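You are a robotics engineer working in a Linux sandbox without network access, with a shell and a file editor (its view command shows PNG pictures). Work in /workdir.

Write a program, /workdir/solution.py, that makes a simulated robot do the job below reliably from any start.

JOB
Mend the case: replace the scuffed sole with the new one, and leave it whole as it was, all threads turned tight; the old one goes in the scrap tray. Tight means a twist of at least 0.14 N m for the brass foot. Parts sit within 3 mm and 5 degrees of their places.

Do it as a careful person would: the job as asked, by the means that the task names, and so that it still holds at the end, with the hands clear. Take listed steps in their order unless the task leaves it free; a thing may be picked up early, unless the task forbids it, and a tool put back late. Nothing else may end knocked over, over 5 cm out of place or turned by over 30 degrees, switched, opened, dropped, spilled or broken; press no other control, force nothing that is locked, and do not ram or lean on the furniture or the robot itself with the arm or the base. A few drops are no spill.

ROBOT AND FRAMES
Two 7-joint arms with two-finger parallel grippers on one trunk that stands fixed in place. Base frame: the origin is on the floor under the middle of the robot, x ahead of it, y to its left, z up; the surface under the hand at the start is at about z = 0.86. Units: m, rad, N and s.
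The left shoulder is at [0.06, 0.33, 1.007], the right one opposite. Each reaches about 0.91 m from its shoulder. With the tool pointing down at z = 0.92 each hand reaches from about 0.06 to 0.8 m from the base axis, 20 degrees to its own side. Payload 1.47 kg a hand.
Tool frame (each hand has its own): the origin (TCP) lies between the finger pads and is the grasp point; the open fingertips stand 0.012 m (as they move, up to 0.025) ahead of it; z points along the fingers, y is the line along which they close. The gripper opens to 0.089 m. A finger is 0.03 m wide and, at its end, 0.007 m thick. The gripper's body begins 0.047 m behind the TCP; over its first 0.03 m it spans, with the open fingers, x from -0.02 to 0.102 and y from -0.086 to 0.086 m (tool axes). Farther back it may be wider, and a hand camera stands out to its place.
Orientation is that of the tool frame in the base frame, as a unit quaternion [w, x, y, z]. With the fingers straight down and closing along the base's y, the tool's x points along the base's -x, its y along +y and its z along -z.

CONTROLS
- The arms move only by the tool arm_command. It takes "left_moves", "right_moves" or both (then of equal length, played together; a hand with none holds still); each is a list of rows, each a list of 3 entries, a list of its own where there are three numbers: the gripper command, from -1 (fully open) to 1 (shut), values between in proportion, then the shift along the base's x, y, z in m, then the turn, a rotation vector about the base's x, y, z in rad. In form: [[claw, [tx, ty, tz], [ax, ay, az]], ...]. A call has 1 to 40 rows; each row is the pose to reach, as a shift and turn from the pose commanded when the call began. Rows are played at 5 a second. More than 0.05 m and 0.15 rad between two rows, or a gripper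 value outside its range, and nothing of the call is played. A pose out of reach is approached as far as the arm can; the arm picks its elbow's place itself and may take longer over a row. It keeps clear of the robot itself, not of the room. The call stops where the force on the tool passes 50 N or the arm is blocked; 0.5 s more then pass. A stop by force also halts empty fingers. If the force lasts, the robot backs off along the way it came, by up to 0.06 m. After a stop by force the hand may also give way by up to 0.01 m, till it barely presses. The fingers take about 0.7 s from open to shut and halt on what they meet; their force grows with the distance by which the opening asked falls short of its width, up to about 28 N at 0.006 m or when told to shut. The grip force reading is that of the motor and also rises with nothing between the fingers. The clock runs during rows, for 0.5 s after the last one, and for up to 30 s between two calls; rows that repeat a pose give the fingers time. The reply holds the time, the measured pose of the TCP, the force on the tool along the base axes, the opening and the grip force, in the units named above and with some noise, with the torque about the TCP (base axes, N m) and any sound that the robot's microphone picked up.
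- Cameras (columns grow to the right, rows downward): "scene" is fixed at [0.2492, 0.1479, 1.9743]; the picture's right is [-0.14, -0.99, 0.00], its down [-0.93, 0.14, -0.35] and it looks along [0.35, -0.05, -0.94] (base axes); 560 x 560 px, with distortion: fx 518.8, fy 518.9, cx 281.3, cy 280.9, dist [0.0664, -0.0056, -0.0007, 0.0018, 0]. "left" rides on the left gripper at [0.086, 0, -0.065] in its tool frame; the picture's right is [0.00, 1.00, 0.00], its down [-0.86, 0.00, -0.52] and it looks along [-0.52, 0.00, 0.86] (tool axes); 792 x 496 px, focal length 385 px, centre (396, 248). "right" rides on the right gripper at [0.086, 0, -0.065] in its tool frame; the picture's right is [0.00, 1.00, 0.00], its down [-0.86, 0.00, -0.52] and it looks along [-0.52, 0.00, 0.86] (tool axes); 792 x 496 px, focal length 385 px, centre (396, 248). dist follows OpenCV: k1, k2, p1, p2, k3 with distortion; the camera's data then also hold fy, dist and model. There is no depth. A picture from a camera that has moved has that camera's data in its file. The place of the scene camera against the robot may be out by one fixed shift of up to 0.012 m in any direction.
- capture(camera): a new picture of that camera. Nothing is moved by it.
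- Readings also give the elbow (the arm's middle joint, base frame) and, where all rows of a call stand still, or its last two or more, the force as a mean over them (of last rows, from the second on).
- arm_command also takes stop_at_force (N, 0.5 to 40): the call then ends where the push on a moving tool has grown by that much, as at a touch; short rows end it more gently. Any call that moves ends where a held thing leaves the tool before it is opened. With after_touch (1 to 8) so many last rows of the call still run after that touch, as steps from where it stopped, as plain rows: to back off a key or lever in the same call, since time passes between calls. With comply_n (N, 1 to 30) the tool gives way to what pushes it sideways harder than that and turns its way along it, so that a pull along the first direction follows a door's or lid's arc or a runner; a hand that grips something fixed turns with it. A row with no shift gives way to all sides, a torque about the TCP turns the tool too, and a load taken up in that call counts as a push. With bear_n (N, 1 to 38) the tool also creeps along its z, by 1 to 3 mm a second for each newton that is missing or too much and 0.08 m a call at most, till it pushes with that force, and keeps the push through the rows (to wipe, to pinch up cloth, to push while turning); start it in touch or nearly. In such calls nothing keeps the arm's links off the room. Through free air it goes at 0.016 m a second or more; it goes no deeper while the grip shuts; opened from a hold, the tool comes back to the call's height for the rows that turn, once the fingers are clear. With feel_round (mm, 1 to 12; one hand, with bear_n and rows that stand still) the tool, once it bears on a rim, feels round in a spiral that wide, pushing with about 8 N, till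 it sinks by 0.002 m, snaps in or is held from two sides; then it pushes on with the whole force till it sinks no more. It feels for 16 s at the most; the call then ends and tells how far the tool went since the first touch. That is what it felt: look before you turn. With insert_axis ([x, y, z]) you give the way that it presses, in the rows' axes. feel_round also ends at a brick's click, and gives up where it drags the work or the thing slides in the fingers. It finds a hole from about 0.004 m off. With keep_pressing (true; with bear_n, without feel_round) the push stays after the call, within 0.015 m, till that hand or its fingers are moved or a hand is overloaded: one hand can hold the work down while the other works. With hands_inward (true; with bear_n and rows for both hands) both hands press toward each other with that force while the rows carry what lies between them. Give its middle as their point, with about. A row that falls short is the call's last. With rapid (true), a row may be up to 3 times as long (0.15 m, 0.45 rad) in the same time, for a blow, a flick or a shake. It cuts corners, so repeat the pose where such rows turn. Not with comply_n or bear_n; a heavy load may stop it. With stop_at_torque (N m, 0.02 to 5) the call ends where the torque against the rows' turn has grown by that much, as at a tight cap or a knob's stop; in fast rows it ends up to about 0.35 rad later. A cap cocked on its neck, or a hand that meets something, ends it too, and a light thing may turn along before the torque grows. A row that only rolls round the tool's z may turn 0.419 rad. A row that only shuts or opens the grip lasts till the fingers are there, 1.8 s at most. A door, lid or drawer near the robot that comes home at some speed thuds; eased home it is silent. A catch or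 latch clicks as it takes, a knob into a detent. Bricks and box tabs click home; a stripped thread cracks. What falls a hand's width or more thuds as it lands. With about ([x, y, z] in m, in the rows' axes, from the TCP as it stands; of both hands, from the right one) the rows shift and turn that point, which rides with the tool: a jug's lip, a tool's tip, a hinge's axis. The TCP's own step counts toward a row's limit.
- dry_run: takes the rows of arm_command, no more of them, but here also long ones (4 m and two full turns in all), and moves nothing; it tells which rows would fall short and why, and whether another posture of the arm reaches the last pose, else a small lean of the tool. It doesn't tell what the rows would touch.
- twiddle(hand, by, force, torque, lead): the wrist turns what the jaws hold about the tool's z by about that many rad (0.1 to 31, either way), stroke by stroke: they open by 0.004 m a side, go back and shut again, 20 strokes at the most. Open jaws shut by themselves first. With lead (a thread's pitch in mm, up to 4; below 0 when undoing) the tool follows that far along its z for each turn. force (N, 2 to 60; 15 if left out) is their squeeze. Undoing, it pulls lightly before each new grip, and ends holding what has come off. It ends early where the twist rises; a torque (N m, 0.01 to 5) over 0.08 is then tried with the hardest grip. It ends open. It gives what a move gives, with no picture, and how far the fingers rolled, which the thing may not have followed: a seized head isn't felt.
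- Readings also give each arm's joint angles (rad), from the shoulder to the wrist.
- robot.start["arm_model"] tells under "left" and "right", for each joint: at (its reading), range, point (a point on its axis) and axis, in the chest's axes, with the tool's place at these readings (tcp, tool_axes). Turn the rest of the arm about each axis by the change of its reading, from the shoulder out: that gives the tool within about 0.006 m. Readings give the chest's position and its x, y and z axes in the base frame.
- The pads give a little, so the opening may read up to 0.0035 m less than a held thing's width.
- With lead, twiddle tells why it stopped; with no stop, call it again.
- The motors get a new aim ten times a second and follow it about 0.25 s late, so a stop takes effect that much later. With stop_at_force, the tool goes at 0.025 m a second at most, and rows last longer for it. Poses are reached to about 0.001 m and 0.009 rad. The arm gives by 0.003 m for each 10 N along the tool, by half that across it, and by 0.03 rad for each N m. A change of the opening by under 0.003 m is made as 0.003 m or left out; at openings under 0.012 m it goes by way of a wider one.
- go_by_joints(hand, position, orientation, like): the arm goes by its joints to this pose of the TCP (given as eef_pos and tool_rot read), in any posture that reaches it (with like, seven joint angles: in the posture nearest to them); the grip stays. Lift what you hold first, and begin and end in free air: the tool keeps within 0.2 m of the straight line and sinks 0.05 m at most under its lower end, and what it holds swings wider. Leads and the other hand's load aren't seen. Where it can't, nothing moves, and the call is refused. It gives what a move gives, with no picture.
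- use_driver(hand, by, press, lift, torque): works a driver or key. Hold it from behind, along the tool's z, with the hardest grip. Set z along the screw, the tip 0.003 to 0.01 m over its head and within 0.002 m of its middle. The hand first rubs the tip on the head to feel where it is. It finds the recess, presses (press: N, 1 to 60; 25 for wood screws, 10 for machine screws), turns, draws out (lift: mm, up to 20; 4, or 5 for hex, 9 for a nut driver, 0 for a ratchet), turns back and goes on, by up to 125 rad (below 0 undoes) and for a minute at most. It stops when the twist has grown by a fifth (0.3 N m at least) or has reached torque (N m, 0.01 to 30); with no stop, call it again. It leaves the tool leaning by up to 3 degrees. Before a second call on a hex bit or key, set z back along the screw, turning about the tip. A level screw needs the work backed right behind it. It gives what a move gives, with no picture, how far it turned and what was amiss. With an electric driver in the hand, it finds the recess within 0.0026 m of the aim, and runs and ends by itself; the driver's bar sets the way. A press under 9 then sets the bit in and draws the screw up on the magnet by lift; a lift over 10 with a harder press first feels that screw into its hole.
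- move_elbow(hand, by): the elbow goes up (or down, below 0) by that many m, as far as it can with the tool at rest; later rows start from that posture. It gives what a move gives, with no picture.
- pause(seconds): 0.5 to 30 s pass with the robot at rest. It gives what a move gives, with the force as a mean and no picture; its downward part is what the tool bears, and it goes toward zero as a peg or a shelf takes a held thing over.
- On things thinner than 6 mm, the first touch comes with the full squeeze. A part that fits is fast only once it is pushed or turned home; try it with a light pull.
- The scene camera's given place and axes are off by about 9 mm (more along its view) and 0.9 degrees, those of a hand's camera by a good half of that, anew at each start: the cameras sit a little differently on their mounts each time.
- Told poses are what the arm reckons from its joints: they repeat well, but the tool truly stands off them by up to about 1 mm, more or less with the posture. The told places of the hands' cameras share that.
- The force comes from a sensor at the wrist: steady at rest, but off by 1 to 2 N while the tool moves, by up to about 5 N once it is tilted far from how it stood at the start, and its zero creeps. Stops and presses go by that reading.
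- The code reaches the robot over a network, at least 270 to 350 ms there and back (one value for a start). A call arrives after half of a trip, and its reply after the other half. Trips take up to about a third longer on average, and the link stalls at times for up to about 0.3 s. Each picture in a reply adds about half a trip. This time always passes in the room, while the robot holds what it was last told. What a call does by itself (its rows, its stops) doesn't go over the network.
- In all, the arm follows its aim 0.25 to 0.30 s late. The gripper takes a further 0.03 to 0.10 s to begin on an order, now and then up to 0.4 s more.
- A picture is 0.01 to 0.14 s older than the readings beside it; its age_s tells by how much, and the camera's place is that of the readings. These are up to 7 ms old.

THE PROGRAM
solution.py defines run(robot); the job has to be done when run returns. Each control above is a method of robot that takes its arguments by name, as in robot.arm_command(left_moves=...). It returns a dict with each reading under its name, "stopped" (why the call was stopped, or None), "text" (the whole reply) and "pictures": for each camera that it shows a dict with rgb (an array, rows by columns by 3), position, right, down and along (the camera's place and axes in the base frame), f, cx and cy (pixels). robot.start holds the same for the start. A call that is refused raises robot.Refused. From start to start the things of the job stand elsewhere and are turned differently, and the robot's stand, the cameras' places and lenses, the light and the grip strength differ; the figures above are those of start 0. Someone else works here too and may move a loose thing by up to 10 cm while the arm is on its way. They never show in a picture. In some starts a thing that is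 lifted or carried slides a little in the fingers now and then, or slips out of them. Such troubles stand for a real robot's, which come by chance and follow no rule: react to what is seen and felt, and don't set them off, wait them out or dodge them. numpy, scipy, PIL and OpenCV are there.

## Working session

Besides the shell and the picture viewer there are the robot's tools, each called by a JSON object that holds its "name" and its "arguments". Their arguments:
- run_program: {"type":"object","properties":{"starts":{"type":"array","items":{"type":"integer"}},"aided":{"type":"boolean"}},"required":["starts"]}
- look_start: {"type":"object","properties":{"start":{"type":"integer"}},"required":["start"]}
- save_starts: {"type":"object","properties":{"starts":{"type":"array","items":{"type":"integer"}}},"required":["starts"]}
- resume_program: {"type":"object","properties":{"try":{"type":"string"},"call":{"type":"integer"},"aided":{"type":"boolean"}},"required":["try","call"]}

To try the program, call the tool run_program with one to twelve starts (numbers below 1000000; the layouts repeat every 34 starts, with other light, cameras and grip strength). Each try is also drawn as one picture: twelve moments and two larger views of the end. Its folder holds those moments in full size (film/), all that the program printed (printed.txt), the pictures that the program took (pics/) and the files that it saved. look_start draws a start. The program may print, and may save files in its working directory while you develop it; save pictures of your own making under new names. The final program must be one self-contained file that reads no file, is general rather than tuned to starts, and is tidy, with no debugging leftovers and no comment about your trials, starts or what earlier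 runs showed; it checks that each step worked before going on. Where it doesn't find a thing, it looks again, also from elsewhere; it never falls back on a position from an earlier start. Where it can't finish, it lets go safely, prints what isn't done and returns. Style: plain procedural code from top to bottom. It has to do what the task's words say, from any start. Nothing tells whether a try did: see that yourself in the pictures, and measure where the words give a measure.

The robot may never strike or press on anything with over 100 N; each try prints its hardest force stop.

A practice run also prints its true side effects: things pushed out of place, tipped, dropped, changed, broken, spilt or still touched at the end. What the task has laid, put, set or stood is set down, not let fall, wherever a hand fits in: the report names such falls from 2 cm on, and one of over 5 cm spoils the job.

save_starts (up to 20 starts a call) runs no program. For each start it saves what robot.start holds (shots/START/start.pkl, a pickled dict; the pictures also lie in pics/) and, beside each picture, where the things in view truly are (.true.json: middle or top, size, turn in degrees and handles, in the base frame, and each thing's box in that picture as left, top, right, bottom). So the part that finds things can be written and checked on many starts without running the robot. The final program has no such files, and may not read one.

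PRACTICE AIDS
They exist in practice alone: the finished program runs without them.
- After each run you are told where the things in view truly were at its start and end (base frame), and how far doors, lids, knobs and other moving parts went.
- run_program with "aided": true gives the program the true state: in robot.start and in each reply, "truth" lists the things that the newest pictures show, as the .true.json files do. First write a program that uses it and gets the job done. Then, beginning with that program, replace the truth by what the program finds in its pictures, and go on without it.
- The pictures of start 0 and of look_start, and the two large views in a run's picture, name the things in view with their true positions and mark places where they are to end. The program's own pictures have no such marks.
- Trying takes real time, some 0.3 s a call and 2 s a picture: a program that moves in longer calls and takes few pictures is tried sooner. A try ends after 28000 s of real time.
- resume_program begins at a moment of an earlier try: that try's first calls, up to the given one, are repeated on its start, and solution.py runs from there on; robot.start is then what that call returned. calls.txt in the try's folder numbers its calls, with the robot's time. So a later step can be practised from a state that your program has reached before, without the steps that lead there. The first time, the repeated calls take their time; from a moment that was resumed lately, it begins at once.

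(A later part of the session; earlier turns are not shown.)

```bash
cd /workdir && cat src/d_job.py
```

```text
# ---------------------------------------------------------------- knowing where things are

LOOKOUTS = [("left", (0.24, 0.30, 1.26), np.pi + 0.3), ("right", (0.24, -0.10, 1.26), np.pi),
            ("right", (0.48, -0.12, 1.20), np.pi), ("left", (0.50, 0.36, 1.21), np.pi + 0.3),
            ("right", (0.62, -0.20, 1.25), 0.2), ("left", (0.62, 0.15, 1.25), -0.3), ("left", (0.62, 0.45, 1.25), 0.2)]
NEAR_TABLE = plane_grid(np.array([0.36, 0.1, TABLE]), (0.08, 0.35), 0.01).reshape(-1, 3)
TILTS = ([(x, 0, 0) for x in (0.2, 0.42, 0.68, 0.95, 1.2)] + [(0, y, 0) for y in (0.15, 0.3, 0.45, 0.6)]
         + [(x, x * share, 0) for x in (0.2, 0.45) for share in (-0.6, 0.6)])
REST = {"left": np.array([0.30, 0.48, 1.17]), "right": np.array([0.30, -0.48, 1.17])}


def rest(hand):
    travel(hand, REST[hand], tool_axes(outward(hand, REST[hand])), OPEN)


def survey():
    """Find the case, the new sole and the tray, and map the bare table."""
    wanted = {"case": (RIM_EDGES, SOLE_TOP, is_rim), "new sole": (SOLE, BOARD_TOP, is_loose_sole),
              "tray": (TRAY, TABLE, is_tray)}
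    found = {name: (None, 0) for name in wanted}
    views = []
    for hand, place, facing in LOOKOUTS:
        if len(views) >= 4:
            if all(score > 0.6 for _, score in found.values()):
                break
            rest("left" if hand == "right" else "right")
        fly(hand, np.array(place), tool_axes(facing), OPEN)
        if len(views) < 2:
            state["gain"][hand] = WOOD / colour_at(look(hand), NEAR_TABLE)
        views.append(look(hand))
        for name, (shape, z, accept) in wanted.items():
            found[name] = max(found[name], locate(views[-1], shape, np.array([0.58, 0.12, z]), 0.55, accept),
                              key=lambda result: result[1])
    for name, (pose, _) in found.items():
        if pose is None:
            raise Stuck(f"the {name} was not found")
        state[name] = pose
    note("survey", [(n, np.round(p[0], 3), round(np.degrees(yaw_of(p))), round(s, 2)) for n, (p, s) in found.items()])
    state["case"] = level(state["case"], CASE_TOP)
    case = box(state["case"], (-0.115, 0.115), (-0.085, 0.085), (-0.1, 0.025))
    state["bare"] = bare_table([hiding(view, [case]) for view in views]) | footprint(state["case"], CASE_HALF + 0.028)
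    state["bare"] &= 1 - footprint(state["new sole"], HALF + 0.01)
    rest("right")


def find(hand, name, shape, heights, accept, tilts=()):
    """Look closely at a thing, where it was last seen or else further round; returns the picture."""
    last = state[name]
    rests = [(z, (0, 0, 0)) for z in heights]
    for tilt in tilts:
        rise = abs(turn(tilt)[2, :2]) @ HALF
        rests += [(TABLE + rise, tilt)] + [(CASE_TOP + rise, tilt)] * bool(rise < 0.03)
    elsewhere = [(0, 0), (0.12, 0), (-0.12, 0), (0, 0.15), (0, -0.15)]
    guess = at_height(last[0], heights[0]), last[1]
    for _ in range(12):
        if guess is not None:
            place = guess[0] + UP * 0.125
        elif elsewhere:
            place = at_height(last[0], heights[0]) + [*elsewhere.pop(0), 0.24]
        else:
            break
        steep = guess is not None and tilt_of(guess) > 0.5
        facing = heading(guess[1][:, 2]) if steep else facing_out(hand, place, yaw_of(guess or last) + np.pi / 2)
        travel(hand, at_height(place, max(place[2], TRAVEL)), tool_axes(facing), OPEN)
        view = look(hand)
        pose, score = None, 0
        for z, tilt in rests:
            if score < 0.75:
                found = locate(view, shape, at_height(place, z), 0.13 if guess or any(tilt) else 0.25, accept, tilt)
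                pose, score = max((pose, score), found, key=lambda result: result[1])
        note("find", name, pose and (np.round(pose[0] * 1000, 1), round(np.degrees(yaw_of(pose)), 2), round(np.degrees(tilt_of(pose)))), round(score, 2))
        if pose and guess and apart(pose[0], guess[0]) < 0.03 and abs(wrap(yaw_of(pose) - yaw_of(guess), np.pi)) < 0.3:
            state[name] = pose[0], pose[1] @ about_z(np.pi * (pose[1][:, 0] @ last[1][:, 0] < 0))
            return view
        guess = pose
    raise Stuck(f"the {name} was not found")


def find_plate(hand, name, heights):
    """Find the rim or a sole, level or askew, without taking the other sole or the case for it."""
    edges, shape, looks_right = (RIM_EDGES, RIM, is_rim) if name == "rim" else (SOLE_EDGES, SOLE, is_sole)
    twin = state.get({"old sole": "new sole", "new sole": "old sole"}.get(name))

    def accept(view, pose):
        in_case = distance_to(state["case"], CASE_HALF - 0.02, pose[0]) == 0 and pose[0][2] < CASE_TOP - 0.008
        return not in_case and (twin is None or apart(pose[0], twin[0]) > 0.03) and looks_right(view, pose)

    find(hand, name, edges if over_case(state[name][0]) else shape, heights, accept, TILTS)


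def case_cover():
    """The shape by which the case is known at this stage, its height, and the test for it."""
    return {"rim": (RIM_EDGES, SOLE_TOP, is_rim), "sole": (SOLE_EDGES, CASE_TOP, is_sole),
            "nothing": (PANEL, CASE_TOP, None)}[state["cover"]]


def find_case():
    shape, z, accept = case_cover()
    view = find("left", "case", shape, [z], accept)
    state["case"] = level(fit(view, shape, level(state["case"], z))[0], CASE_TOP)
    note("case", np.round(state["case"][0] * 1000, 1), round(np.degrees(yaw_of(state["case"])), 2))
    return view


def stud(number, z):
    return at_height(state["case"][0] + state["case"][1] @ STUDS[number], z)


def over_case(place):
    return place[2] > CASE_TOP - 0.02


def knobs():
    """The tops of the soles' knobs."""
    soles = [state[name] for name in ("new sole", "old sole") if name in state]
    return [place + 0.026 * axes[:, 2] for place, axes in soles + [state["case"]]]


def is_knob(view, spot):
    sole = locate(view, SOLE, at_height(spot, BOARD_TOP), 0.024, is_sole)[0]
    return sole is not None and apart(sole[0], spot) < 0.019


def loose_feet(view):
    """Where this picture shows feet that are not accounted for, on the case or round it."""
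    post = ((-0.012, 0.012), (-0.012, 0.012), (-0.021, 0.001))
    known = knobs()[-1:] + [foot + UP * 0.018 for foot in state["feet"] + state["no foot"]]
    known += [stud(number, RIM_TOP + 0.018) for number in state["capped"]]
    view = hiding(view, [box((top, np.eye(3)), *post) for top in known])
    high = brass_spots(view, at_height(state["case"][0], RIM_TOP + 0.005), HALF + 0.008, yaw_of(state["case"]))
    view = hiding(view, [box(state["case"], (-0.114, 0.114), (-0.072, 0.072), (-0.1, 0.012))])
    low = brass_spots(view, at_height(view["tool"][0], TABLE + 0.01), (0.28, 0.28))
    low = [at_height(spot, TABLE) for spot in low if 0.12 < apart(spot, SHOULDER["left"]) < 0.8]
    return [at_height(spot, SOLE_TOP) for spot in high] + [spot for spot in low if not is_knob(view, spot)]


def find_foot():
    """Find the first of the loose feet from straight above, where it was last seen or else further round."""
    def two_views(spot):
        near_case = distance_to(state["case"], CASE_HALF, spot) < 0.1
        facing = heading(spot - centre) if near_case else outward("left", spot)
        return [(at_height(spot, TRAVEL), facing + angle) for angle in (0, 1.3)]

    last = state["feet"].pop(0)
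    centre, yaw = at_height(state["case"][0], TRAVEL + 0.05), yaw_of(state["case"])
    round_case = [(centre + 0.12 * about_z(yaw + a)[:, 0], yaw + a) for a in np.arange(4) * np.pi / 2]
    wider = [(np.array([x, y, centre[2]]), 0) for x in (0.36, 0.6) for y in (-0.1, 0.22, 0.54)]
    lookouts = two_views(last) + [at for ats in (round_case, wider) for at in sorted(ats, key=lambda at: apart(at[0], last))]
    noticed = []
    while lookouts:
        place, facing = lookouts.pop(0)
        travel("left", place, tool_axes(facing), 0.06)
        spots = sorted(loose_feet(look("left")), key=lambda spot: apart(spot, place))
        note("foot seen", *[np.round(spot * 1000, 1) for spot in spots])
        if spots and apart(spots[0], place) < 0.03:
            return spots[0]
        spots = [spot for spot in spots if all(apart(spot, other) > 0.02 for other in noticed)]
        noticed += spots
        lookouts = [at for spot in spots for at in two_views(spot)] + lookouts
    raise Stuck("a foot was not found")


def calibrate(hand, sole, lowest):
    """Learn how a hand's camera sits on its mount, from views all round the old sole; tells whether they agree."""
    views = []
    for above, angle, aside in ((0, 0, 0), (0.03, -0.75, -0.03), (0.03, -2.2, 0.03), (0.095, -2.2, 0),
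                                (0.03, 2.2, -0.03), (0.03, 0.75, 0.03)):
        axes = tool_axes(outward(hand, sole[0]) + angle)
        fly(hand, sole[0] + UP * (lowest + above) + aside * axes[:, 1], axes, OPEN)
        views.append(look(hand))
    correction = scuff_correction(views, sole)
    note("correction", correction)
    if correction is not None:
        state["correction"][hand] = correction
    return correction is not None


# ---------------------------------------------------------------- room on the table

def distance_to(pose, half, points):
    """How far points lie outside an upright box, seen from above."""
    local = abs((points - pose[0]) @ level(pose, 0)[1])[..., :2]
    return np.linalg.norm(np.maximum(local - half, 0), axis=-1)


def footprint(pose, half):
    return (distance_to(pose, half, MAP) == 0).astype(np.uint8)


def free_table():
    free = state["bare"].copy()
    taken = [(state["tray"], TRAY_HALF + 0.005)] + state["unfit"]
    taken += [(state[name], HALF + 0.01) for name in ("new sole", "old sole", "rim") if name in state]
    taken += [((foot, np.eye(3)), np.full(2, 0.015)) for foot in state["feet"]]
    for pose, half in taken:
        free &= 1 - footprint(pose, half)
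    return free


def free_spot(half, off_case, near, hands=("left",), reserved=()):
    """The middle of a free rectangle of the table in easy reach, as near to a point as may be."""
    free = free_table() & (distance_to(state["case"], CASE_HALF, MAP) > 0.035)
    for pose, size in reserved:
        free &= 1 - footprint(pose, size)
    cost = np.linalg.norm((MAP - near)[..., :2], axis=-1)
    for hand in hands:
        reach = np.linalg.norm((MAP - SHOULDER[hand])[..., :2], axis=-1)
        cost += 10 * np.maximum(reach - 0.56, 0) + 10 * np.maximum(0.24 - reach, 0)
    cost += 10 * np.maximum(off_case - distance_to(state["case"], CASE_HALF, MAP), 0)
    best = np.full(cost.shape, np.inf)
    for margin, price in ((0.008, 0.3), (0.018, 0.12), (0.03, 0)):
        columns, rows = 2 * np.ceil((np.array(half) + margin) / CELL).astype(int) + 1
        fits = cv2.erode(free, np.ones((rows, columns), np.uint8), borderValue=0) > 0
        best[fits] = cost[fits] + price
    if best.min() > 1.8:
        raise Stuck("there is no room left on the table")
    return MAP[np.unravel_index(best.argmin(), best.shape)]


def plate_spot(name):
    """Where to lay the rim or a sole, long side across; the old sole passes from hand to hand there."""
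    sole = free_spot(HALF[::-1], 0.12, np.array([0.3, -0.05, 0]), ("left", "right")), about_z(np.pi / 2)
    if name != "rim":
        return sole
    return free_spot(HALF[::-1], 0.12, state["case"][0], reserved=[(sole, HALF)]), about_z(np.pi / 2)


def foot_spot(half, off_case=0.155):
    """Where to put a foot; a parked one stays clear of the places for the plates."""
    parking = half < 0.03 and "old sole" not in state
    reserved = [(plate_spot(name), HALF + 0.03) for name in ("old sole", "rim")] if parking else []
    return free_spot((half, half), off_case, state["case"][0], reserved=reserved)


def working_place():
    """Where the case has to stand for all its feet to be in reach of the upright left hand."""
    place, axes = state["case"]
    blocked = MAP[free_table() == 0]
    blocked = blocked[distance_to(state["case"], CASE_HALF, blocked) < 0.25]
    margin = min(0.014, distance_to(state["case"], CASE_HALF, blocked).min(initial=1))
    best = np.inf, place
    for direction in np.radians(np.arange(90, 271, 7.5)):
        for way in np.arange(0, 0.2, 0.01):
            trial = place + about_z(direction)[:, 0] * way
            if distance_to((trial, axes), CASE_HALF, blocked).min(initial=1) < margin:
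                break
            reach = max(apart(trial + axes @ corner, SHOULDER["left"]) for corner in STUDS)
            cost = way + 0.08 * (way > 0) + 4 * max(reach - 0.615, 0)
            if cost < best[0]:
                best = cost, trial
    return best[1]


ORIGIN = np.zeros(3), np.eye(3)
BODY = np.r_[patch(ORIGIN, np.linspace(-0.02, 0.105, 9), np.linspace(-0.086, 0.086, 11), -0.047),
             box(ORIGIN, np.linspace(-0.042, 0.12, 9), np.linspace(-0.07, 0.07, 8), (-0.08, -0.11, -0.15, -0.2))]
FINGERS = np.r_[box(ORIGIN, (-0.015, 0, 0.015), (-0.029, -0.02, 0.02, 0.029), (0.022, 0.01)),
                box(ORIGIN, (-0.015, 0, 0.015), (-0.04, -0.02, 0.02, 0.04), (0, -0.02))]
FACINGS = np.arange(16) * np.pi / 8


def obstacles():
    """Upright boxes that stand in a hand's way: pose, half sizes and top."""
    def frame(pose, outer, inner, top):
        middle, width = (outer + inner) / 2, (outer - inner) / 2
        return [((pose[0] + pose[1][:, k] * middle[k] * side, pose[1]), np.where(np.arange(2) == k, width, outer), top)
                for k in (0, 1) for side in (-1, 1)]

    posts = [(top, 0.011) for top in knobs() + [foot + UP * 0.016 for foot in state["feet"]]]
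    posts += [(stud(n, RIM_TOP + 0.016), 0.011) if n in state["capped"] else (stud(n, STUD_TOP), 0.003) for n in range(4)]
    return ([(state["case"], CASE_HALF + 0.002, CASE_TOP - 0.005)] + frame(state["case"], HALF, WINDOW, RIM_TOP)
            + frame(state["tray"], TRAY_HALF, TRAY_HALF - 0.006, TABLE + 0.03)
            + [((top, np.eye(3)), half, top[2]) for top, half in posts])


def room(pose, points):
    """How near these points of a hand come to anything in the way; below 0 they are inside it."""
    points = pose[0] + points @ pose[1].T
    return min(np.c_[abs((points - at[0]) @ level(at, 0)[1])[:, :2] - half, points[:, 2] - top].max(1).min()
               for at, half, top in obstacles())


def awkwardness(hand, pose, fingers=False):
    """How badly a pose suits the arm, and how near it brings the hand to other things."""
    twist = abs(wrap(facing_and_lean(pose[1])[0] - outward(hand, pose[0])))
    reach = apart(pose[0], SHOULDER[hand])
    wrist = np.linalg.norm(pose[0] - WRIST_BACK * pose[1][:, 2] - SHOULDER[hand])
    return (100 * max(0.025 - room(pose, BODY), 0) + (300 * max(0.01 - room(pose, FINGERS), 0) if fingers else 0)
            + 0.3 * twist + 5 * max(twist - 2.4, 0) + 3 * reach + 20 * max(0.2 - reach, 0)
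            + 20 * max(0.3 - wrist, 0) + 60 * max(wrist - WRIST_REACH, 0))


def handiest(hand, poses, fingers=False):
    return min(poses, key=lambda pose: awkwardness(hand, pose, fingers))


# ---------------------------------------------------------------- picking up and putting down
< truncated lines 298-573 >
...ot from side after side, till it is centred and held across its round side.

    Returns its width crosswise to that, which tells whether it stands or lies, or None."""
    width, angle = reading("left", "finger_gap"), np.pi / 2
    for count in range(14):
        set_gap("left", 0.038)
        roll("left", angle - np.pi * (wrist_roll("left") + angle > 1.6))
        set_gap("left", SHUT)
        if not holds("left"):
            break
        before, width = width, reading("left", "finger_gap")
        note("widths", before, width)
        standing = abs(width - before) < 0.001 and width > LYING
        square = angle > 1 and width < GRIP_WIDTH + 0.0008 and (standing or before < LYING < width)
        if square and count:
            return before
        angle = np.pi / 2 if square or angle < 1 or width < LYING else np.pi / 6
    return None


def tip_foot():
    """Give the held foot a quarter turn, end over end, at an open place of the table."""
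    spot = foot_spot(0.05, 0.2)
    facing = min(FACINGS, key=lambda a: sum(awkwardness("left", foot_grip(spot, a, lean)) for lean in (-0.35, 0.96)))
    place, axes = foot_grip(spot, facing + np.pi * (np.cos(yaw_of(tool("left")) - facing) < 0))
    shift("left", UP * 0.03)
    if apart(place, tool("left")[0]) > 0.03:
        travel("left", place + UP * 0.03, axes)
    else:
        move("left", place + UP * 0.03, axes)
    if not set_foot_down((place, axes)):
        return
    grip = foot_grip(state["feet"].pop(0), facing, -0.35, -0.003)
    fly("left", *backed_off(grip, 0.04), 0.045)
    if grasp("left", grip, ease=0.001):
        shift("left", UP * 0.02)
        grip = foot_grip(spot, facing, 0.96)
        move("left", grip[0] + UP * 0.02, grip[1])
    set_foot_down(grip)


def pick_foot():
    """Pick up the first of the loose feet, upright and centred in the fingers, however it lies."""
    for _ in range(12):
        place = find_foot()
        grips = [foot_grip(place, a) for a in FACINGS]
        if over_case(place) or apart(place, SHOULDER["left"]) > 0.62 or min(room(grip, np.r_[BODY, FINGERS]) for grip in grips) < 0.005:
            fetch_foot(place)
            continue
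        grip = handiest("left", grips)
        travel("left", *backed_off(grip, 0.045), 0.044)
        view = look("left")
        spot = min(loose_feet(view), key=lambda other: apart(other, place), default=place)
        (found, _), on_edge, _ = fit(view, FOOT, (spot, np.eye(3)), (0.003, 0.003, 1e-5, 1e-4, 1e-4, 1e-4))
        note("foot", np.round(found * 1000, 1), np.round((found - spot) * 1000, 1), round(on_edge, 2))
        upside_down = bore_shows(view, found)
        width = square_up() if apart(spot, place) < 0.015 and grasp("left", (found + UP * FOOT_GRIP, grip[1])) else None
        if width is None:
            missed(spot)
        elif tool("left")[0][2] > TABLE + FOOT_GRIP + 0.0015:
            move_foot(0.05)
        elif upside_down or width < LYING:
            tip_foot()
        elif lift("left", 0.02):
            return
        else:
            set_foot_down(grip)
    raise Stuck("a foot could not be picked up")


def park_foot():
    """Stand the held foot on the table, last in the row of loose feet; find it again if it slips."""
    for _ in range(6):
        if move_foot(0.02):
            state["feet"].append(state["feet"].pop(0))
            return
        pick_foot()
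    raise Stuck("a foot could not be put down")


# ---------------------------------------------------------------- the threads

FOOT_GAP = 0.033
ROLL_LIMIT = 2.75


def stroke(way):
    """Wind back with open fingers, grip the foot, and turn it till the wrist's end or a rise of the twist.

    Returns how far it was turned, and whether the twist stopped it."""
    if abs(way * ROLL_LIMIT + wrist_roll("left")) > 0.3:
        set_gap("left", FOOT_GAP)
        roll("left", -way * ROLL_LIMIT - wrist_roll("left"))
    set_gap("left", SHUT)
    start = yaw_of(tool("left"))
    angle = way * ROLL_LIMIT - wrist_roll("left")
    reply = roll("left", angle, PITCH * angle / (2 * np.pi), stop_at_torque=0.12)
    return (way * (yaw_of(tool("left")) - start) + 0.2) % (2 * np.pi) - 0.2, reply["stopped"]


def twiddle(by, force, torque):
    set_gap("left", FOOT_GAP)
    return call("twiddle", hand="left", by=by, force=force, torque=torque, lead=1000 * PITCH * np.sign(by))


def stud_by_rim(view, number):
    """Where the rim's edges put this stud, or None if that is not where it was last seen."""
    pose, on_edge, in_sight = fit(view, RIM_EDGES, level(state["case"], SOLE_TOP), (0.001, 0.001, 1e-5, 1e-4, 1e-4, 0.01), (8, 6, 4, 3, 2))
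    place = at_height(pose[0] + pose[1] @ STUDS[number], CASE_TOP)
    note("over stud", np.round((place - stud(number, 0))[:2] * 1000, 2), round(on_edge, 2), round(in_sight, 2))
    return place if on_edge > 0.45 and apart(place, stud(number, 0)) < 0.004 else None


def unscrew(number):
    """Turn a foot off its stud and lift it clear; tells whether it is off, in the hand or not."""
    place = stud(number, RIM_TOP + FOOT_GRIP)
    axes = tool_axes(outward("left", place))
    travel("left", place + UP * 0.03, axes, FOOT_GAP)
    if stud_by_rim(look("left"), number) is None:
        return False
    move("left", place + UP * 0.019, axes)
    if lower("left", place[2], beyond=0.001) > 0.005:
        shift("left", UP * 0.03)
        return False
    unloaded = reading("left", "ft_force")[2]
    set_gap("left", SHUT)
    turned, stopped = 0.0, True
    for _ in range(12):
        if not holds("left"):
            return True
        if stopped:
            twiddle(-1.0, 45, 0.35)
            turned += 0.8
        angle, stopped = stroke(1)
        turned += angle
        note("turned", turned)
        if turned > 21 and not stopped:
            for pulls in range(1, 4):
                shift("left", UP * 0.001)
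                if unloaded - reading("left", "ft_force")[2] > 3:
                    break
            else:
                if lift("left", 0.025) or not holds("left"):
                    return True
                break
            shift("left", -UP * 0.001 * pulls)
    let_go("left")
    return False


def start_foot(number):
    """Set the held foot on a stud, down to where its thread begins."""
    hover = stud(number, STUD_TOP + FOOT_GRIP + 0.021)
    sightings = []
    for angle in (-np.pi / 2, np.pi / 2):
        axes = tool_axes(outward("left", hover) + angle)
        if sightings:
            move("left", hover, axes)
        if not (holds("left") if sightings else travel("left", hover, axes)):
            return False
        view = look("left")
        view = hiding(view, [box(view["tool"], (-0.012, 0.012), (-0.012, 0.012), (0.009, 0.028))])
        place = stud_by_rim(view, number)
        if place is None:
            return False
        sightings.append(stud_near(view, place))
    centre = np.mean(sightings, axis=0)
    thread = STUD_TOP - 0.0056 + FOOT_GRIP
    for radius, angle in [(0, 0)] + [(0.001, a * np.pi / 2) for a in (0, 2, 1, 3)] + [(0.002, a * np.pi / 3) for a in range(6)]:
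        move("left", at_height(centre, thread + 0.008) + radius * about_z(angle)[:, 0], axes, step=0.01)
        short = lower("left", thread, force=6, beyond=0.003)
        note("short", short, np.round((tool("left")[0] - centre)[:2] * 1000, 2))
        if short < 0.0022 or not holds("left"):
            return holds("left")
        shift("left", UP * 0.004)
    return False


def tighten():
    """Run the foot under the hand down its thread and turn it tight; tells whether that worked."""
    turned = 0.0
    for _ in range(8):
        angle, stopped = stroke(-1)
        turned += angle
        note("turned", turned)
        if not holds("left") or stopped and turned > 12:
            break
    tight = holds("left") and turned > 12 and any("rose to the torque" in str(twiddle(6, 30, 0.2)["stopped"]) for _ in range(3))
    let_go("left")
    return tight


# ---------------------------------------------------------------- the steps of the job

def slide_case(goal=None):
    """Draw the case over the table by its knob, to a place or else to where it can be worked on."""
    for _ in range(5):
        find_case()
        way = at_height((working_place() if goal is None else goal) - state["case"][0], 0)
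        if np.linalg.norm(way) < 0.02:
            return
        place, axes = handiest("left", knob_grips("left", state["case"]))
        travel("left", place + UP * 0.04, axes, 0.045)
        if grasp("left", (place, axes)):
            shift("left", way, step=0.006, stop_at_force=15)
            state["case"] = state["case"][0] + at_height(tool("left")[0] - place, 0), state["case"][1]
        let_go("left")
    raise Stuck("the case did not slide")


def get_ready():
    """Find the parts, bring the case within reach, and learn how the left camera sits."""
    survey()
    find_case()
    state["home"] = state["case"][0]
    for _ in range(3):
        slide_case()
        if calibrate("left", state["case"], 0.06):
            return
    raise Stuck("the hand camera's views of the case do not agree")


def take_foot_off(number):
    for _ in range(5):
        slide_case()
        if unscrew(number):
            state["capped"].discard(number)
            return park_foot()
    raise Stuck("a foot did not come off")


def take_rim_off():
    find_case()
    state["rim"] = level(state["case"], SOLE_TOP)
    for _ in range(6):
        if pick_rim() and lay_aside("left", "rim", RIM):
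            state["cover"] = "sole"
            return
        find_plate("left", "rim", [SOLE_TOP, STUD_TOP, TABLE])
    raise Stuck("the rim did not come off")


def take_old_sole_off():
    find_case()
    state["old sole"] = state["case"]
    for _ in range(6):
        if pick_sole("left", "old sole") and lay_aside("left", "old sole", SOLE):
            state["cover"] = "nothing"
            return
        find_plate("left", "old sole", [CASE_TOP, STUD_TOP, TABLE])
    raise Stuck("the old sole did not come off")


def scrap_old_sole():
    rest("left")
    find_plate("right", "old sole", [TABLE])
    calibrate("right", level(state["old sole"], TABLE), 0.095)
    placed = False
    for _ in range(9):
        find("right", "tray", TRAY, [TABLE], is_tray)
        find_plate("right", "old sole", [TABLE])
        corners = patch(state["old sole"], (-0.099, 0.099), (-0.057, 0.057), 0)
        if placed and distance_to(state["tray"], TRAY_HALF - 0.003, corners).max() == 0:
            return rest("right")
        goal = level(state["tray"], TRAY_FLOOR) if lies_flat("old sole") else None
        placed = pick_sole("right", "old sole", goal) and goal and put_down("right", "old sole", SOLE, goal)
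        if holds("right"):
            lay_aside("right", "old sole", SOLE)
    raise Stuck("the old sole is not in the tray")


def lies_flat(name):
    """Whether a plate was last seen lying flat at the table's level."""
    return not over_case(state[name][0]) and tilt_of(state[name]) < 0.1


def seated(name, seat):
    """Whether a plate was last seen lying flat at its seat, square on the case."""
    corners = patch(state[name], (-0.1, 0.1), (-0.06, 0.06), 0)
    note("seated", np.round((corners[:, 2] - seat) * 1000, 1), np.round(distance_to(state["case"], np.array([0.1, 0.06]), corners) * 1000, 1))
    return abs(corners[:, 2] - seat).max() < 0.006 and distance_to(state["case"], np.array([0.1, 0.06]), corners).max() < 0.006


def put_new_sole_on():
    for _ in range(10):
        find_plate("left", "new sole", [BOARD_TOP, CASE_TOP, STUD_TOP])
        if seated("new sole", CASE_TOP):
            state["case"], state["cover"] = level(state.pop("new sole"), CASE_TOP, state["case"]), "sole"
            return
        flat = lies_flat("new sole")
        if flat:
            find_case()
        if pick_sole("left", "new sole") and flat and state["grip"][1][2, 2] < -0.97 and abs(state["grip"][1][0, 0]) < 0.3:
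            fit_over_studs("new sole", SOLE, [((-0.105, 0.105), (-0.062, 0.062), (0, 0.005))], CASE_TOP, (0, np.pi))
        if holds("left"):
            lay_aside("left", "new sole", SOLE)
    raise Stuck("the new sole did not go on")


def put_rim_on():
    bars = [((-0.105, 0.105), (0.036 * side, 0.062 * side), (0, 0.007)) for side in (-1, 1)]
    bars += [((0.086 * side, 0.105 * side), (-0.062, 0.062), (0, 0.007)) for side in (-1, 1)]
    for attempt in range(10):
        find_plate("left", "rim", [TABLE, SOLE_TOP, STUD_TOP])
        if seated("rim", SOLE_TOP):
            state["case"], state["cover"] = level(state.pop("rim"), CASE_TOP, state["case"]), "rim"
            return
        flat = lies_flat("rim")
        if flat:
            slide_case()
        if pick_rim() and flat:
            fit_over_studs("rim", RIM, bars, SOLE_TOP, (0,) if attempt < 3 else (0, np.pi))
        if holds("left"):
            lay_aside("left", "rim", RIM)
    raise Stuck("the rim did not go on")


def screw_foot_on(number):
    for _ in range(6):
        slide_case()
        pick_foot()
        if not start_foot(number):
            shift("left", UP * 0.02)
            move_foot(0.02)
        elif tighten():
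            state["capped"].add(number)
            return
        else:
            take_foot_off(number)
    raise Stuck("a foot did not go on")


def give_up():
    """Set down whatever is held, and clear the hands."""
    for hand in SHOULDER:
        with suppress(Stuck, state["robot"].Refused):
            if holds(hand):
                lower(hand, TABLE + FOOT_GRIP)
                let_go(hand)
            rest(hand)


def run(robot):
    state.clear()
    state.update({"robot": robot, "reading": robot.start, "cover": "rim", "capped": {0, 1, 2, 3},
                  "feet": [], "missed": [], "no foot": [], "unfit": []})
    state["aim"] = {hand: tool(hand) for hand in SHOULDER}
    state["gap"] = {hand: OPEN for hand in SHOULDER}
    state["gain"] = {hand: np.ones(3) for hand in SHOULDER}
    state["correction"] = {hand: np.zeros(6) for hand in SHOULDER}
    to_do = ["take the feet off", "take the rim off", "take the old sole off", "put the old sole in the tray",
             "put the new sole on", "put the rim on", "screw the feet tight", "put the case back in its place"]
    try:
        get_ready()
        for number in range(4):
            take_foot_off(number)
        to_do.pop(0)
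        take_rim_off()
        to_do.pop(0)
        take_old_sole_off()
        to_do.pop(0)
        scrap_old_sole()
        to_do.pop(0)
        put_new_sole_on()
        to_do.pop(0)
        put_rim_on()
        to_do.pop(0)
        for number in range(4):
            screw_foot_on(number)
        to_do.pop(0)
        slide_case(state["home"])
        rest("left")
        print("Done: the new sole is on, the feet are tight, and the old sole is in the tray.")
    except (Stuck, robot.Refused) as trouble:
        print(f"Stopped: {trouble}. Not done: {', '.join(to_do)}.")
        give_up()
```

```bash
cd /workdir && sed -n 295,580p src/d_job.py
```

```text
# ---------------------------------------------------------------- picking up and putting down

def backed_off(pose, by):
    return pose[0] - by * pose[1][:, 2], pose[1]


def grasp(hand, pose, ease=0.002):
    """From just behind a pose, go along the fingers till their tips touch, ease off and shut."""
    ahead = pose[1][:, 2]
    move(hand, *backed_off(pose, min(tool(hand)[0][2] - pose[0][2], 0.035) / -ahead[2]), step=0.01)
    short = lower(hand, pose[0][2] - 0.003, beyond=0.012, way=ahead)
    if short > 0.017:
        shift(hand, -0.03 * ahead)
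        return False
    shift(hand, UP * ease if short > -0.01 else short * ahead)
    set_gap(hand, SHUT)
    return holds(hand)


def let_go(hand):
    set_gap(hand, 0.036)
    shift(hand, -0.04 * tool(hand)[1][:, 2])


def lift(hand, height=0.035):
    """Lift what is held, stopping if it catches; tells whether it came along."""
    for _ in range(3):
        start = tool(hand)[0][2]
        reply = shift(hand, UP * height, step=0.003, stop_at_force=9)
        height -= tool(hand)[0][2] - start
        if not holds(hand) or not reply["stopped"] or height < 0.002:
            break
    return holds(hand) and height < 0.005


def pick_plate(hand, name, shape, accept, grips, gap):
    """Pick up the rim or a sole by the handiest of its grips, after a last look from close by."""
    for _ in range(3):
        grip = handiest(hand, grips(state[name]))
        travel(hand, grip[0] + UP * 0.05, grip[1], gap)
        view = look(hand)
        slack = ASKEW if tilt_of(state[name]) > 0.1 else LOOSE
        pose, on_edge, _ = max((fit(view, shape, state[name], slack, (*wide, 16, 12, 8, 6, 4, 3, 2, 2))
                                for wide in ((), (30, 22), (50, 40, 30, 22))), key=lambda result: result[1])
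        note("close", name, np.round(pose[0] * 1000, 1), round(np.degrees(yaw_of(pose)), 2), round(np.degrees(tilt_of(pose))), round(on_edge, 2))
        if on_edge < 0.5 or not accept(view, pose):
            return False
        state[name] = pose
        closer = min(grips(pose), key=lambda other: np.linalg.norm(other[0] - grip[0]) + abs(other[1] - grip[1]).sum())
        if apart(closer[0], grip[0]) < 0.015:
            break
    if grasp(hand, closer) and reading(hand, "finger_gap") < GRIP_WIDTH + 0.004:
        state["grip"] = compose(inverse(tool(hand)), pose)
        if lift(hand):
            place, axes = tool(hand)
            return tilt_of(pose) < 0.1 or carry_plate(hand, name, at_height(place, TRAVEL + 0.1), axes)
    if holds(hand):
        lower(hand, closer[0][2])
    let_go(hand)
    return False


def square_axes(pose, across):
    """The most upright hands that close along one of a plate's axes; over a steep plate, only that facing downhill."""
    y = pose[1][:, across]
    z = (y * y[2] - UP) / np.sqrt(1 - y[2] ** 2)
    choices = [np.c_[side * np.cross(y, z), side * y, z] for side in (-1, 1)]
    return [axes for axes in choices if axes[:, 0] @ pose[1][:, 2] > -0.3]


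def tips_at(pose, point, axes):
    """The hand's pose with these axes whose fingertips reach down to a point of a plate."""
    cosine = min(-axes[:, 2] @ pose[1][:, 2], 1)
    height = 0.01 * cosine + 0.015 * np.sqrt(1 - cosine ** 2)
    return pose[0] + pose[1] @ (point + UP * height) - 0.014 * axes[:, 2], axes


def knob_grips(hand, pose, goal=None):
    """Grips on a sole's knob: square to the sole, or leaning outward for a far place."""
    far = pose if goal is None else goal
    leaning = within_reach(hand, far[0] + UP * 0.075, tool_axes(outward(hand, far[0])))
    if np.linalg.norm(facing_and_lean(leaning)[1]) < 0.01 or tilt_of(pose) > 0.45:
        choices = square_axes(pose, int(abs(pose[1][2, 0]) > max(0.15, abs(pose[1][2, 1]))))
    else:
        choices = [about_z(yaw_of(pose) - yaw_of(far) + way) @ leaning for way in ([0] if goal is None else [0, np.pi])]
    return [tips_at(pose, UP * 0.0095, axes) for axes in choices]


def pick_sole(hand, name, goal=None):
    shape = SOLE_EDGES if over_case(state[name][0]) else SOLE
    return pick_plate(hand, name, shape, is_sole, lambda pose: knob_grips(hand, pose, goal), 0.042)


def rim_grips(pose):
    """Grips on a long bar, a little toward the camera's end, so that the corner holes stay in sight.

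    A rim that stands steeply on a long bar is taken by a short one."""
    if abs(pose[1][2, 1]) > max(0.33, abs(pose[1][2, 0])):
        return [tips_at(pose, [0.0955 * side, 0, 0.003], axes) for axes in square_axes(pose, 0) for side in (-1, 1)]
    return [tips_at(pose, [0.018 * np.sign(axes[:, 0] @ pose[1][:, 0]), BAR * side, 0.003], axes)
            for axes in square_axes(pose, 1) for side in (-1, 1)]


def pick_rim():
    return pick_plate("left", "rim", RIM_EDGES, is_rim, rim_grips, 0.036)


def in_hand(view, shape):
    """Measure anew how the held plate sits in the fingers; returns its pose, or None if it is unclear."""
    expected = compose(view["tool"], state["grip"])
    best = None, 0
    for angle in (0, 0.1, -0.1, 0.25, -0.25):
        for tilt in (0, 0.1, -0.1):
            if best[1] < 0.8:
                pivot = view["tool"][0] + 0.015 * view["tool"][1][:, 2]
                change = turn(view["tool"][1] @ [0, tilt, angle])
                start = pivot + change @ (expected[0] - pivot), change @ expected[1]
                pose, on_edge, _ = fit(view, shape, start, IN_HAND, (30, 22, 16, 10, 6, 4, 3, 2, 2))
                best = max(best, (pose, on_edge), key=lambda result: result[1])
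    change = compose(inverse(expected), best[0] or expected)
    note("in hand", np.round(change[0] * 1000, 2), np.round(np.degrees(Rotation.from_matrix(change[1]).as_rotvec()), 2), round(best[1], 2))
    if best[1] < 0.55:
        return None
    state["grip"] = compose(inverse(view["tool"]), best[0])
    return best[0]


def hand_for(hand, pose, ways=(0, np.pi)):
    """The hand's pose that brings the held plate to this one, in the handiest of these ways round."""
    return handiest(hand, [compose((pose[0], pose[1] @ about_z(way)), inverse(state["grip"])) for way in ways])


def carry_plate(hand, name, place, axes):
    """Carry the held plate, and keep track of where it is if it slips."""
    held = travel(hand, place, axes)
    state[name] = compose(tool(hand), state["grip"])
    return held


def put_down(hand, name, shape, goal):
    """Carry the held plate to a level pose and let go of it there, if it touches at the right height."""
    place, axes = hand_for(hand, goal)
    if not carry_plate(hand, name, place + UP * 0.06, axes):
        return False
    in_hand(look(hand), shape)
    place, axes = hand_for(hand, goal)
    move(hand, place + UP * 0.045, axes)
    if not holds(hand):
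        return False
    if abs(lower(hand, place[2], beyond=0.016)) > 0.012:
        shift(hand, UP * 0.04)
        return False
    state[name] = level(compose(tool(hand), state["grip"]), goal[0][2])
    placed = holds(hand)
    let_go(hand)
    return placed


def lay_aside(hand, name, shape):
    """Put the held plate on a free part of the table."""
    for _ in range(3):
        state.pop(name, None)
        spot = plate_spot(name)
        if put_down(hand, name, shape, spot):
            return True
        if not holds(hand):
            return False
        state["unfit"].append((spot, HALF))
    raise Stuck(f"the {name} could not be put down")


def fit_over_studs(name, shape, pieces, seat, ways):
    """Thread the held plate over the four studs, down to its seat, and let go of it."""
    cover, z, _ = case_cover()
    place, axes = hand_for("left", level(state["case"], STUD_TOP + 0.06), ways)
    if not carry_plate("left", name, place - 0.015 * axes[:, 0], axes):
        return
    view = look("left")
    held = in_hand(view, shape)
    if held is None:
        return
    view = hiding(view, [box(held, *piece) for piece in pieces])
    pose, on_edge, in_sight = fit(view, cover, level(state["case"], z), (0.002, 0.002, 1e-5, 1e-4, 1e-4, 0.02), (6, 4, 3, 2, 2))
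    note("case under", np.round((pose[0] - state["case"][0]) * 1000, 2), round(np.degrees(yaw_of(pose) - yaw_of(state["case"])), 2), round(on_edge, 2), round(in_sight, 2))
    if on_edge < 0.45 or apart(pose[0], state["case"][0]) > 0.003:
        return
    for x, y in ((0, 0), (0.8, 0), (-0.8, 0), (0, 0.8), (0, -0.8), (1, 1), (-1, -1), (1, -1), (-1, 1)):
        goal = compose(level(state["case"], STUD_TOP + 0.003), (np.array([x, y, 0]) / 1000, np.eye(3)))
        place, axes = hand_for("left", goal, ways)
        move("left", place + UP * 0.004, axes, step=0.02)
        if not holds("left") or in_hand(look("left"), shape) is None:
            return
        place, axes = hand_for("left", goal, ways)
        move("left", place, axes)
        short = lower("left", place[2] - (STUD_TOP + 0.003 - seat), force=7, beyond=0.003)
        note("short", short)
        state[name] = compose(tool("left"), state["grip"])
        if short < 0.003:
            return let_go("left")
        shift("left", UP * (place[2] - tool("left")[0][2]), step=0.005)


# ---------------------------------------------------------------- loose feet

FOOT_GRIP = 0.0275
LYING = 0.0175  # an opening under this holds a foot end to end


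def foot_grip(place, facing, lean=0.0, ahead=0.0):
    """The pose whose fingertips stand round a foot; lean raises the camera's side, and the foot lies ahead to that side."""
    axes = tool_axes(facing, -lean * about_z(facing)[:, 1])
    height = FOOT_GRIP + 0.025 * (np.cos(lean) - 1) + 0.015 * abs(np.sin(lean))
    return at_height(place - axes @ [ahead, 0, 0.019], place[2] + height), axes


def failed_grips(place):
    return [facing for spot, facing in state["missed"] if apart(spot, place) < 0.008]


def missed(place):
    """Let go after a grip that failed; a place where that goes on happening holds no foot."""
    let_go("left")
    state["feet"].insert(0, place)
    state["missed"].append((place, yaw_of(tool("left"))))
    if len(failed_grips(place)) >= 4:
        state["no foot"].append(place)


def set_foot_down(pose):
    """Lower the held foot from over a pose till it touches, and let go; tells whether it came down there."""
    if holds("left") and abs(lower("left", pose[0][2], beyond=0.016)) > 0.012 and holds("left"):
        shift("left", UP * 0.04)
        state["unfit"].append(((pose[0], np.eye(3)), np.full(2, 0.03)))
        return False
    placed = holds("left")
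    place, axes = tool("left")
    state["feet"].insert(0, at_height(place + 0.019 * axes[:, 2], TABLE))
    let_go("left")
    return placed


def move_foot(half):
    """Put the held foot on a free part of the table, with this much room round it."""
    for _ in range(3):
        spot = foot_spot(half)
        axes = tool("left")[1]
        lean = np.arcsin(axes[2, 0])
        place, axes = handiest("left", [foot_grip(spot, a, lean) for a in FACINGS])
        travel("left", place + UP * 0.04, axes)
        placed = set_foot_down((place, axes))
        if not holds("left"):
            return placed
    raise Stuck("a foot could not be put down")


def fetch_foot(place):
    """Bring a foot out of a cramped place to an open one."""
    facings = [a for a in FACINGS if all(abs(wrap(a - b, np.pi)) > 0.2 for b in failed_grips(place))]
    grips = [foot_grip(place, a, lean, ahead) for a in facings for lean in (0, -0.2, -0.38) for ahead in (0, -0.007)]
    grips = [(at, within_reach("left", at, axes) if axes[2, 0] > -0.1 else axes) for at, axes in grips]
    grip = handiest("left", grips, fingers=True)
    note("fetch", np.round(np.degrees(facing_and_lean(grip[1])[0])), np.round(grip[1][2, 0], 2), round(room(grip, BODY), 3), round(room(grip, FINGERS), 3))
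    travel("left", *backed_off(grip, max(0.04, SOLE_TOP - grip[0][2])), 0.04)
    out = UP if over_case(place) else -grip[1][:, 2]
    if not grasp("left", grip, ease=0.001):
        missed(place)
    elif shift("left", 0.04 * out, step=0.004, stop_at_force=4.5)["stopped"] and holds("left"):
        move("left", grip[0], grip[1], step=0.005, stop_at_force=4.5)
        missed(place)
    else:
        move_foot(0.05)
    if distance_to(state["case"], CASE_HALF, place) < 0.06:
        find_case()


def square_up():
    """Grip the foot from side after side, till it is centred and held across its round side.

    Returns its width crosswise to that, which tells whether it stands or lies, or None."""
    width, angle = reading("left", "finger_gap"), np.pi / 2
    for count in range(14):
        set_gap("left", 0.038)
        roll("left", angle - np.pi * (wrist_roll("left") + angle > 1.6))
        set_gap("left", SHUT)
```

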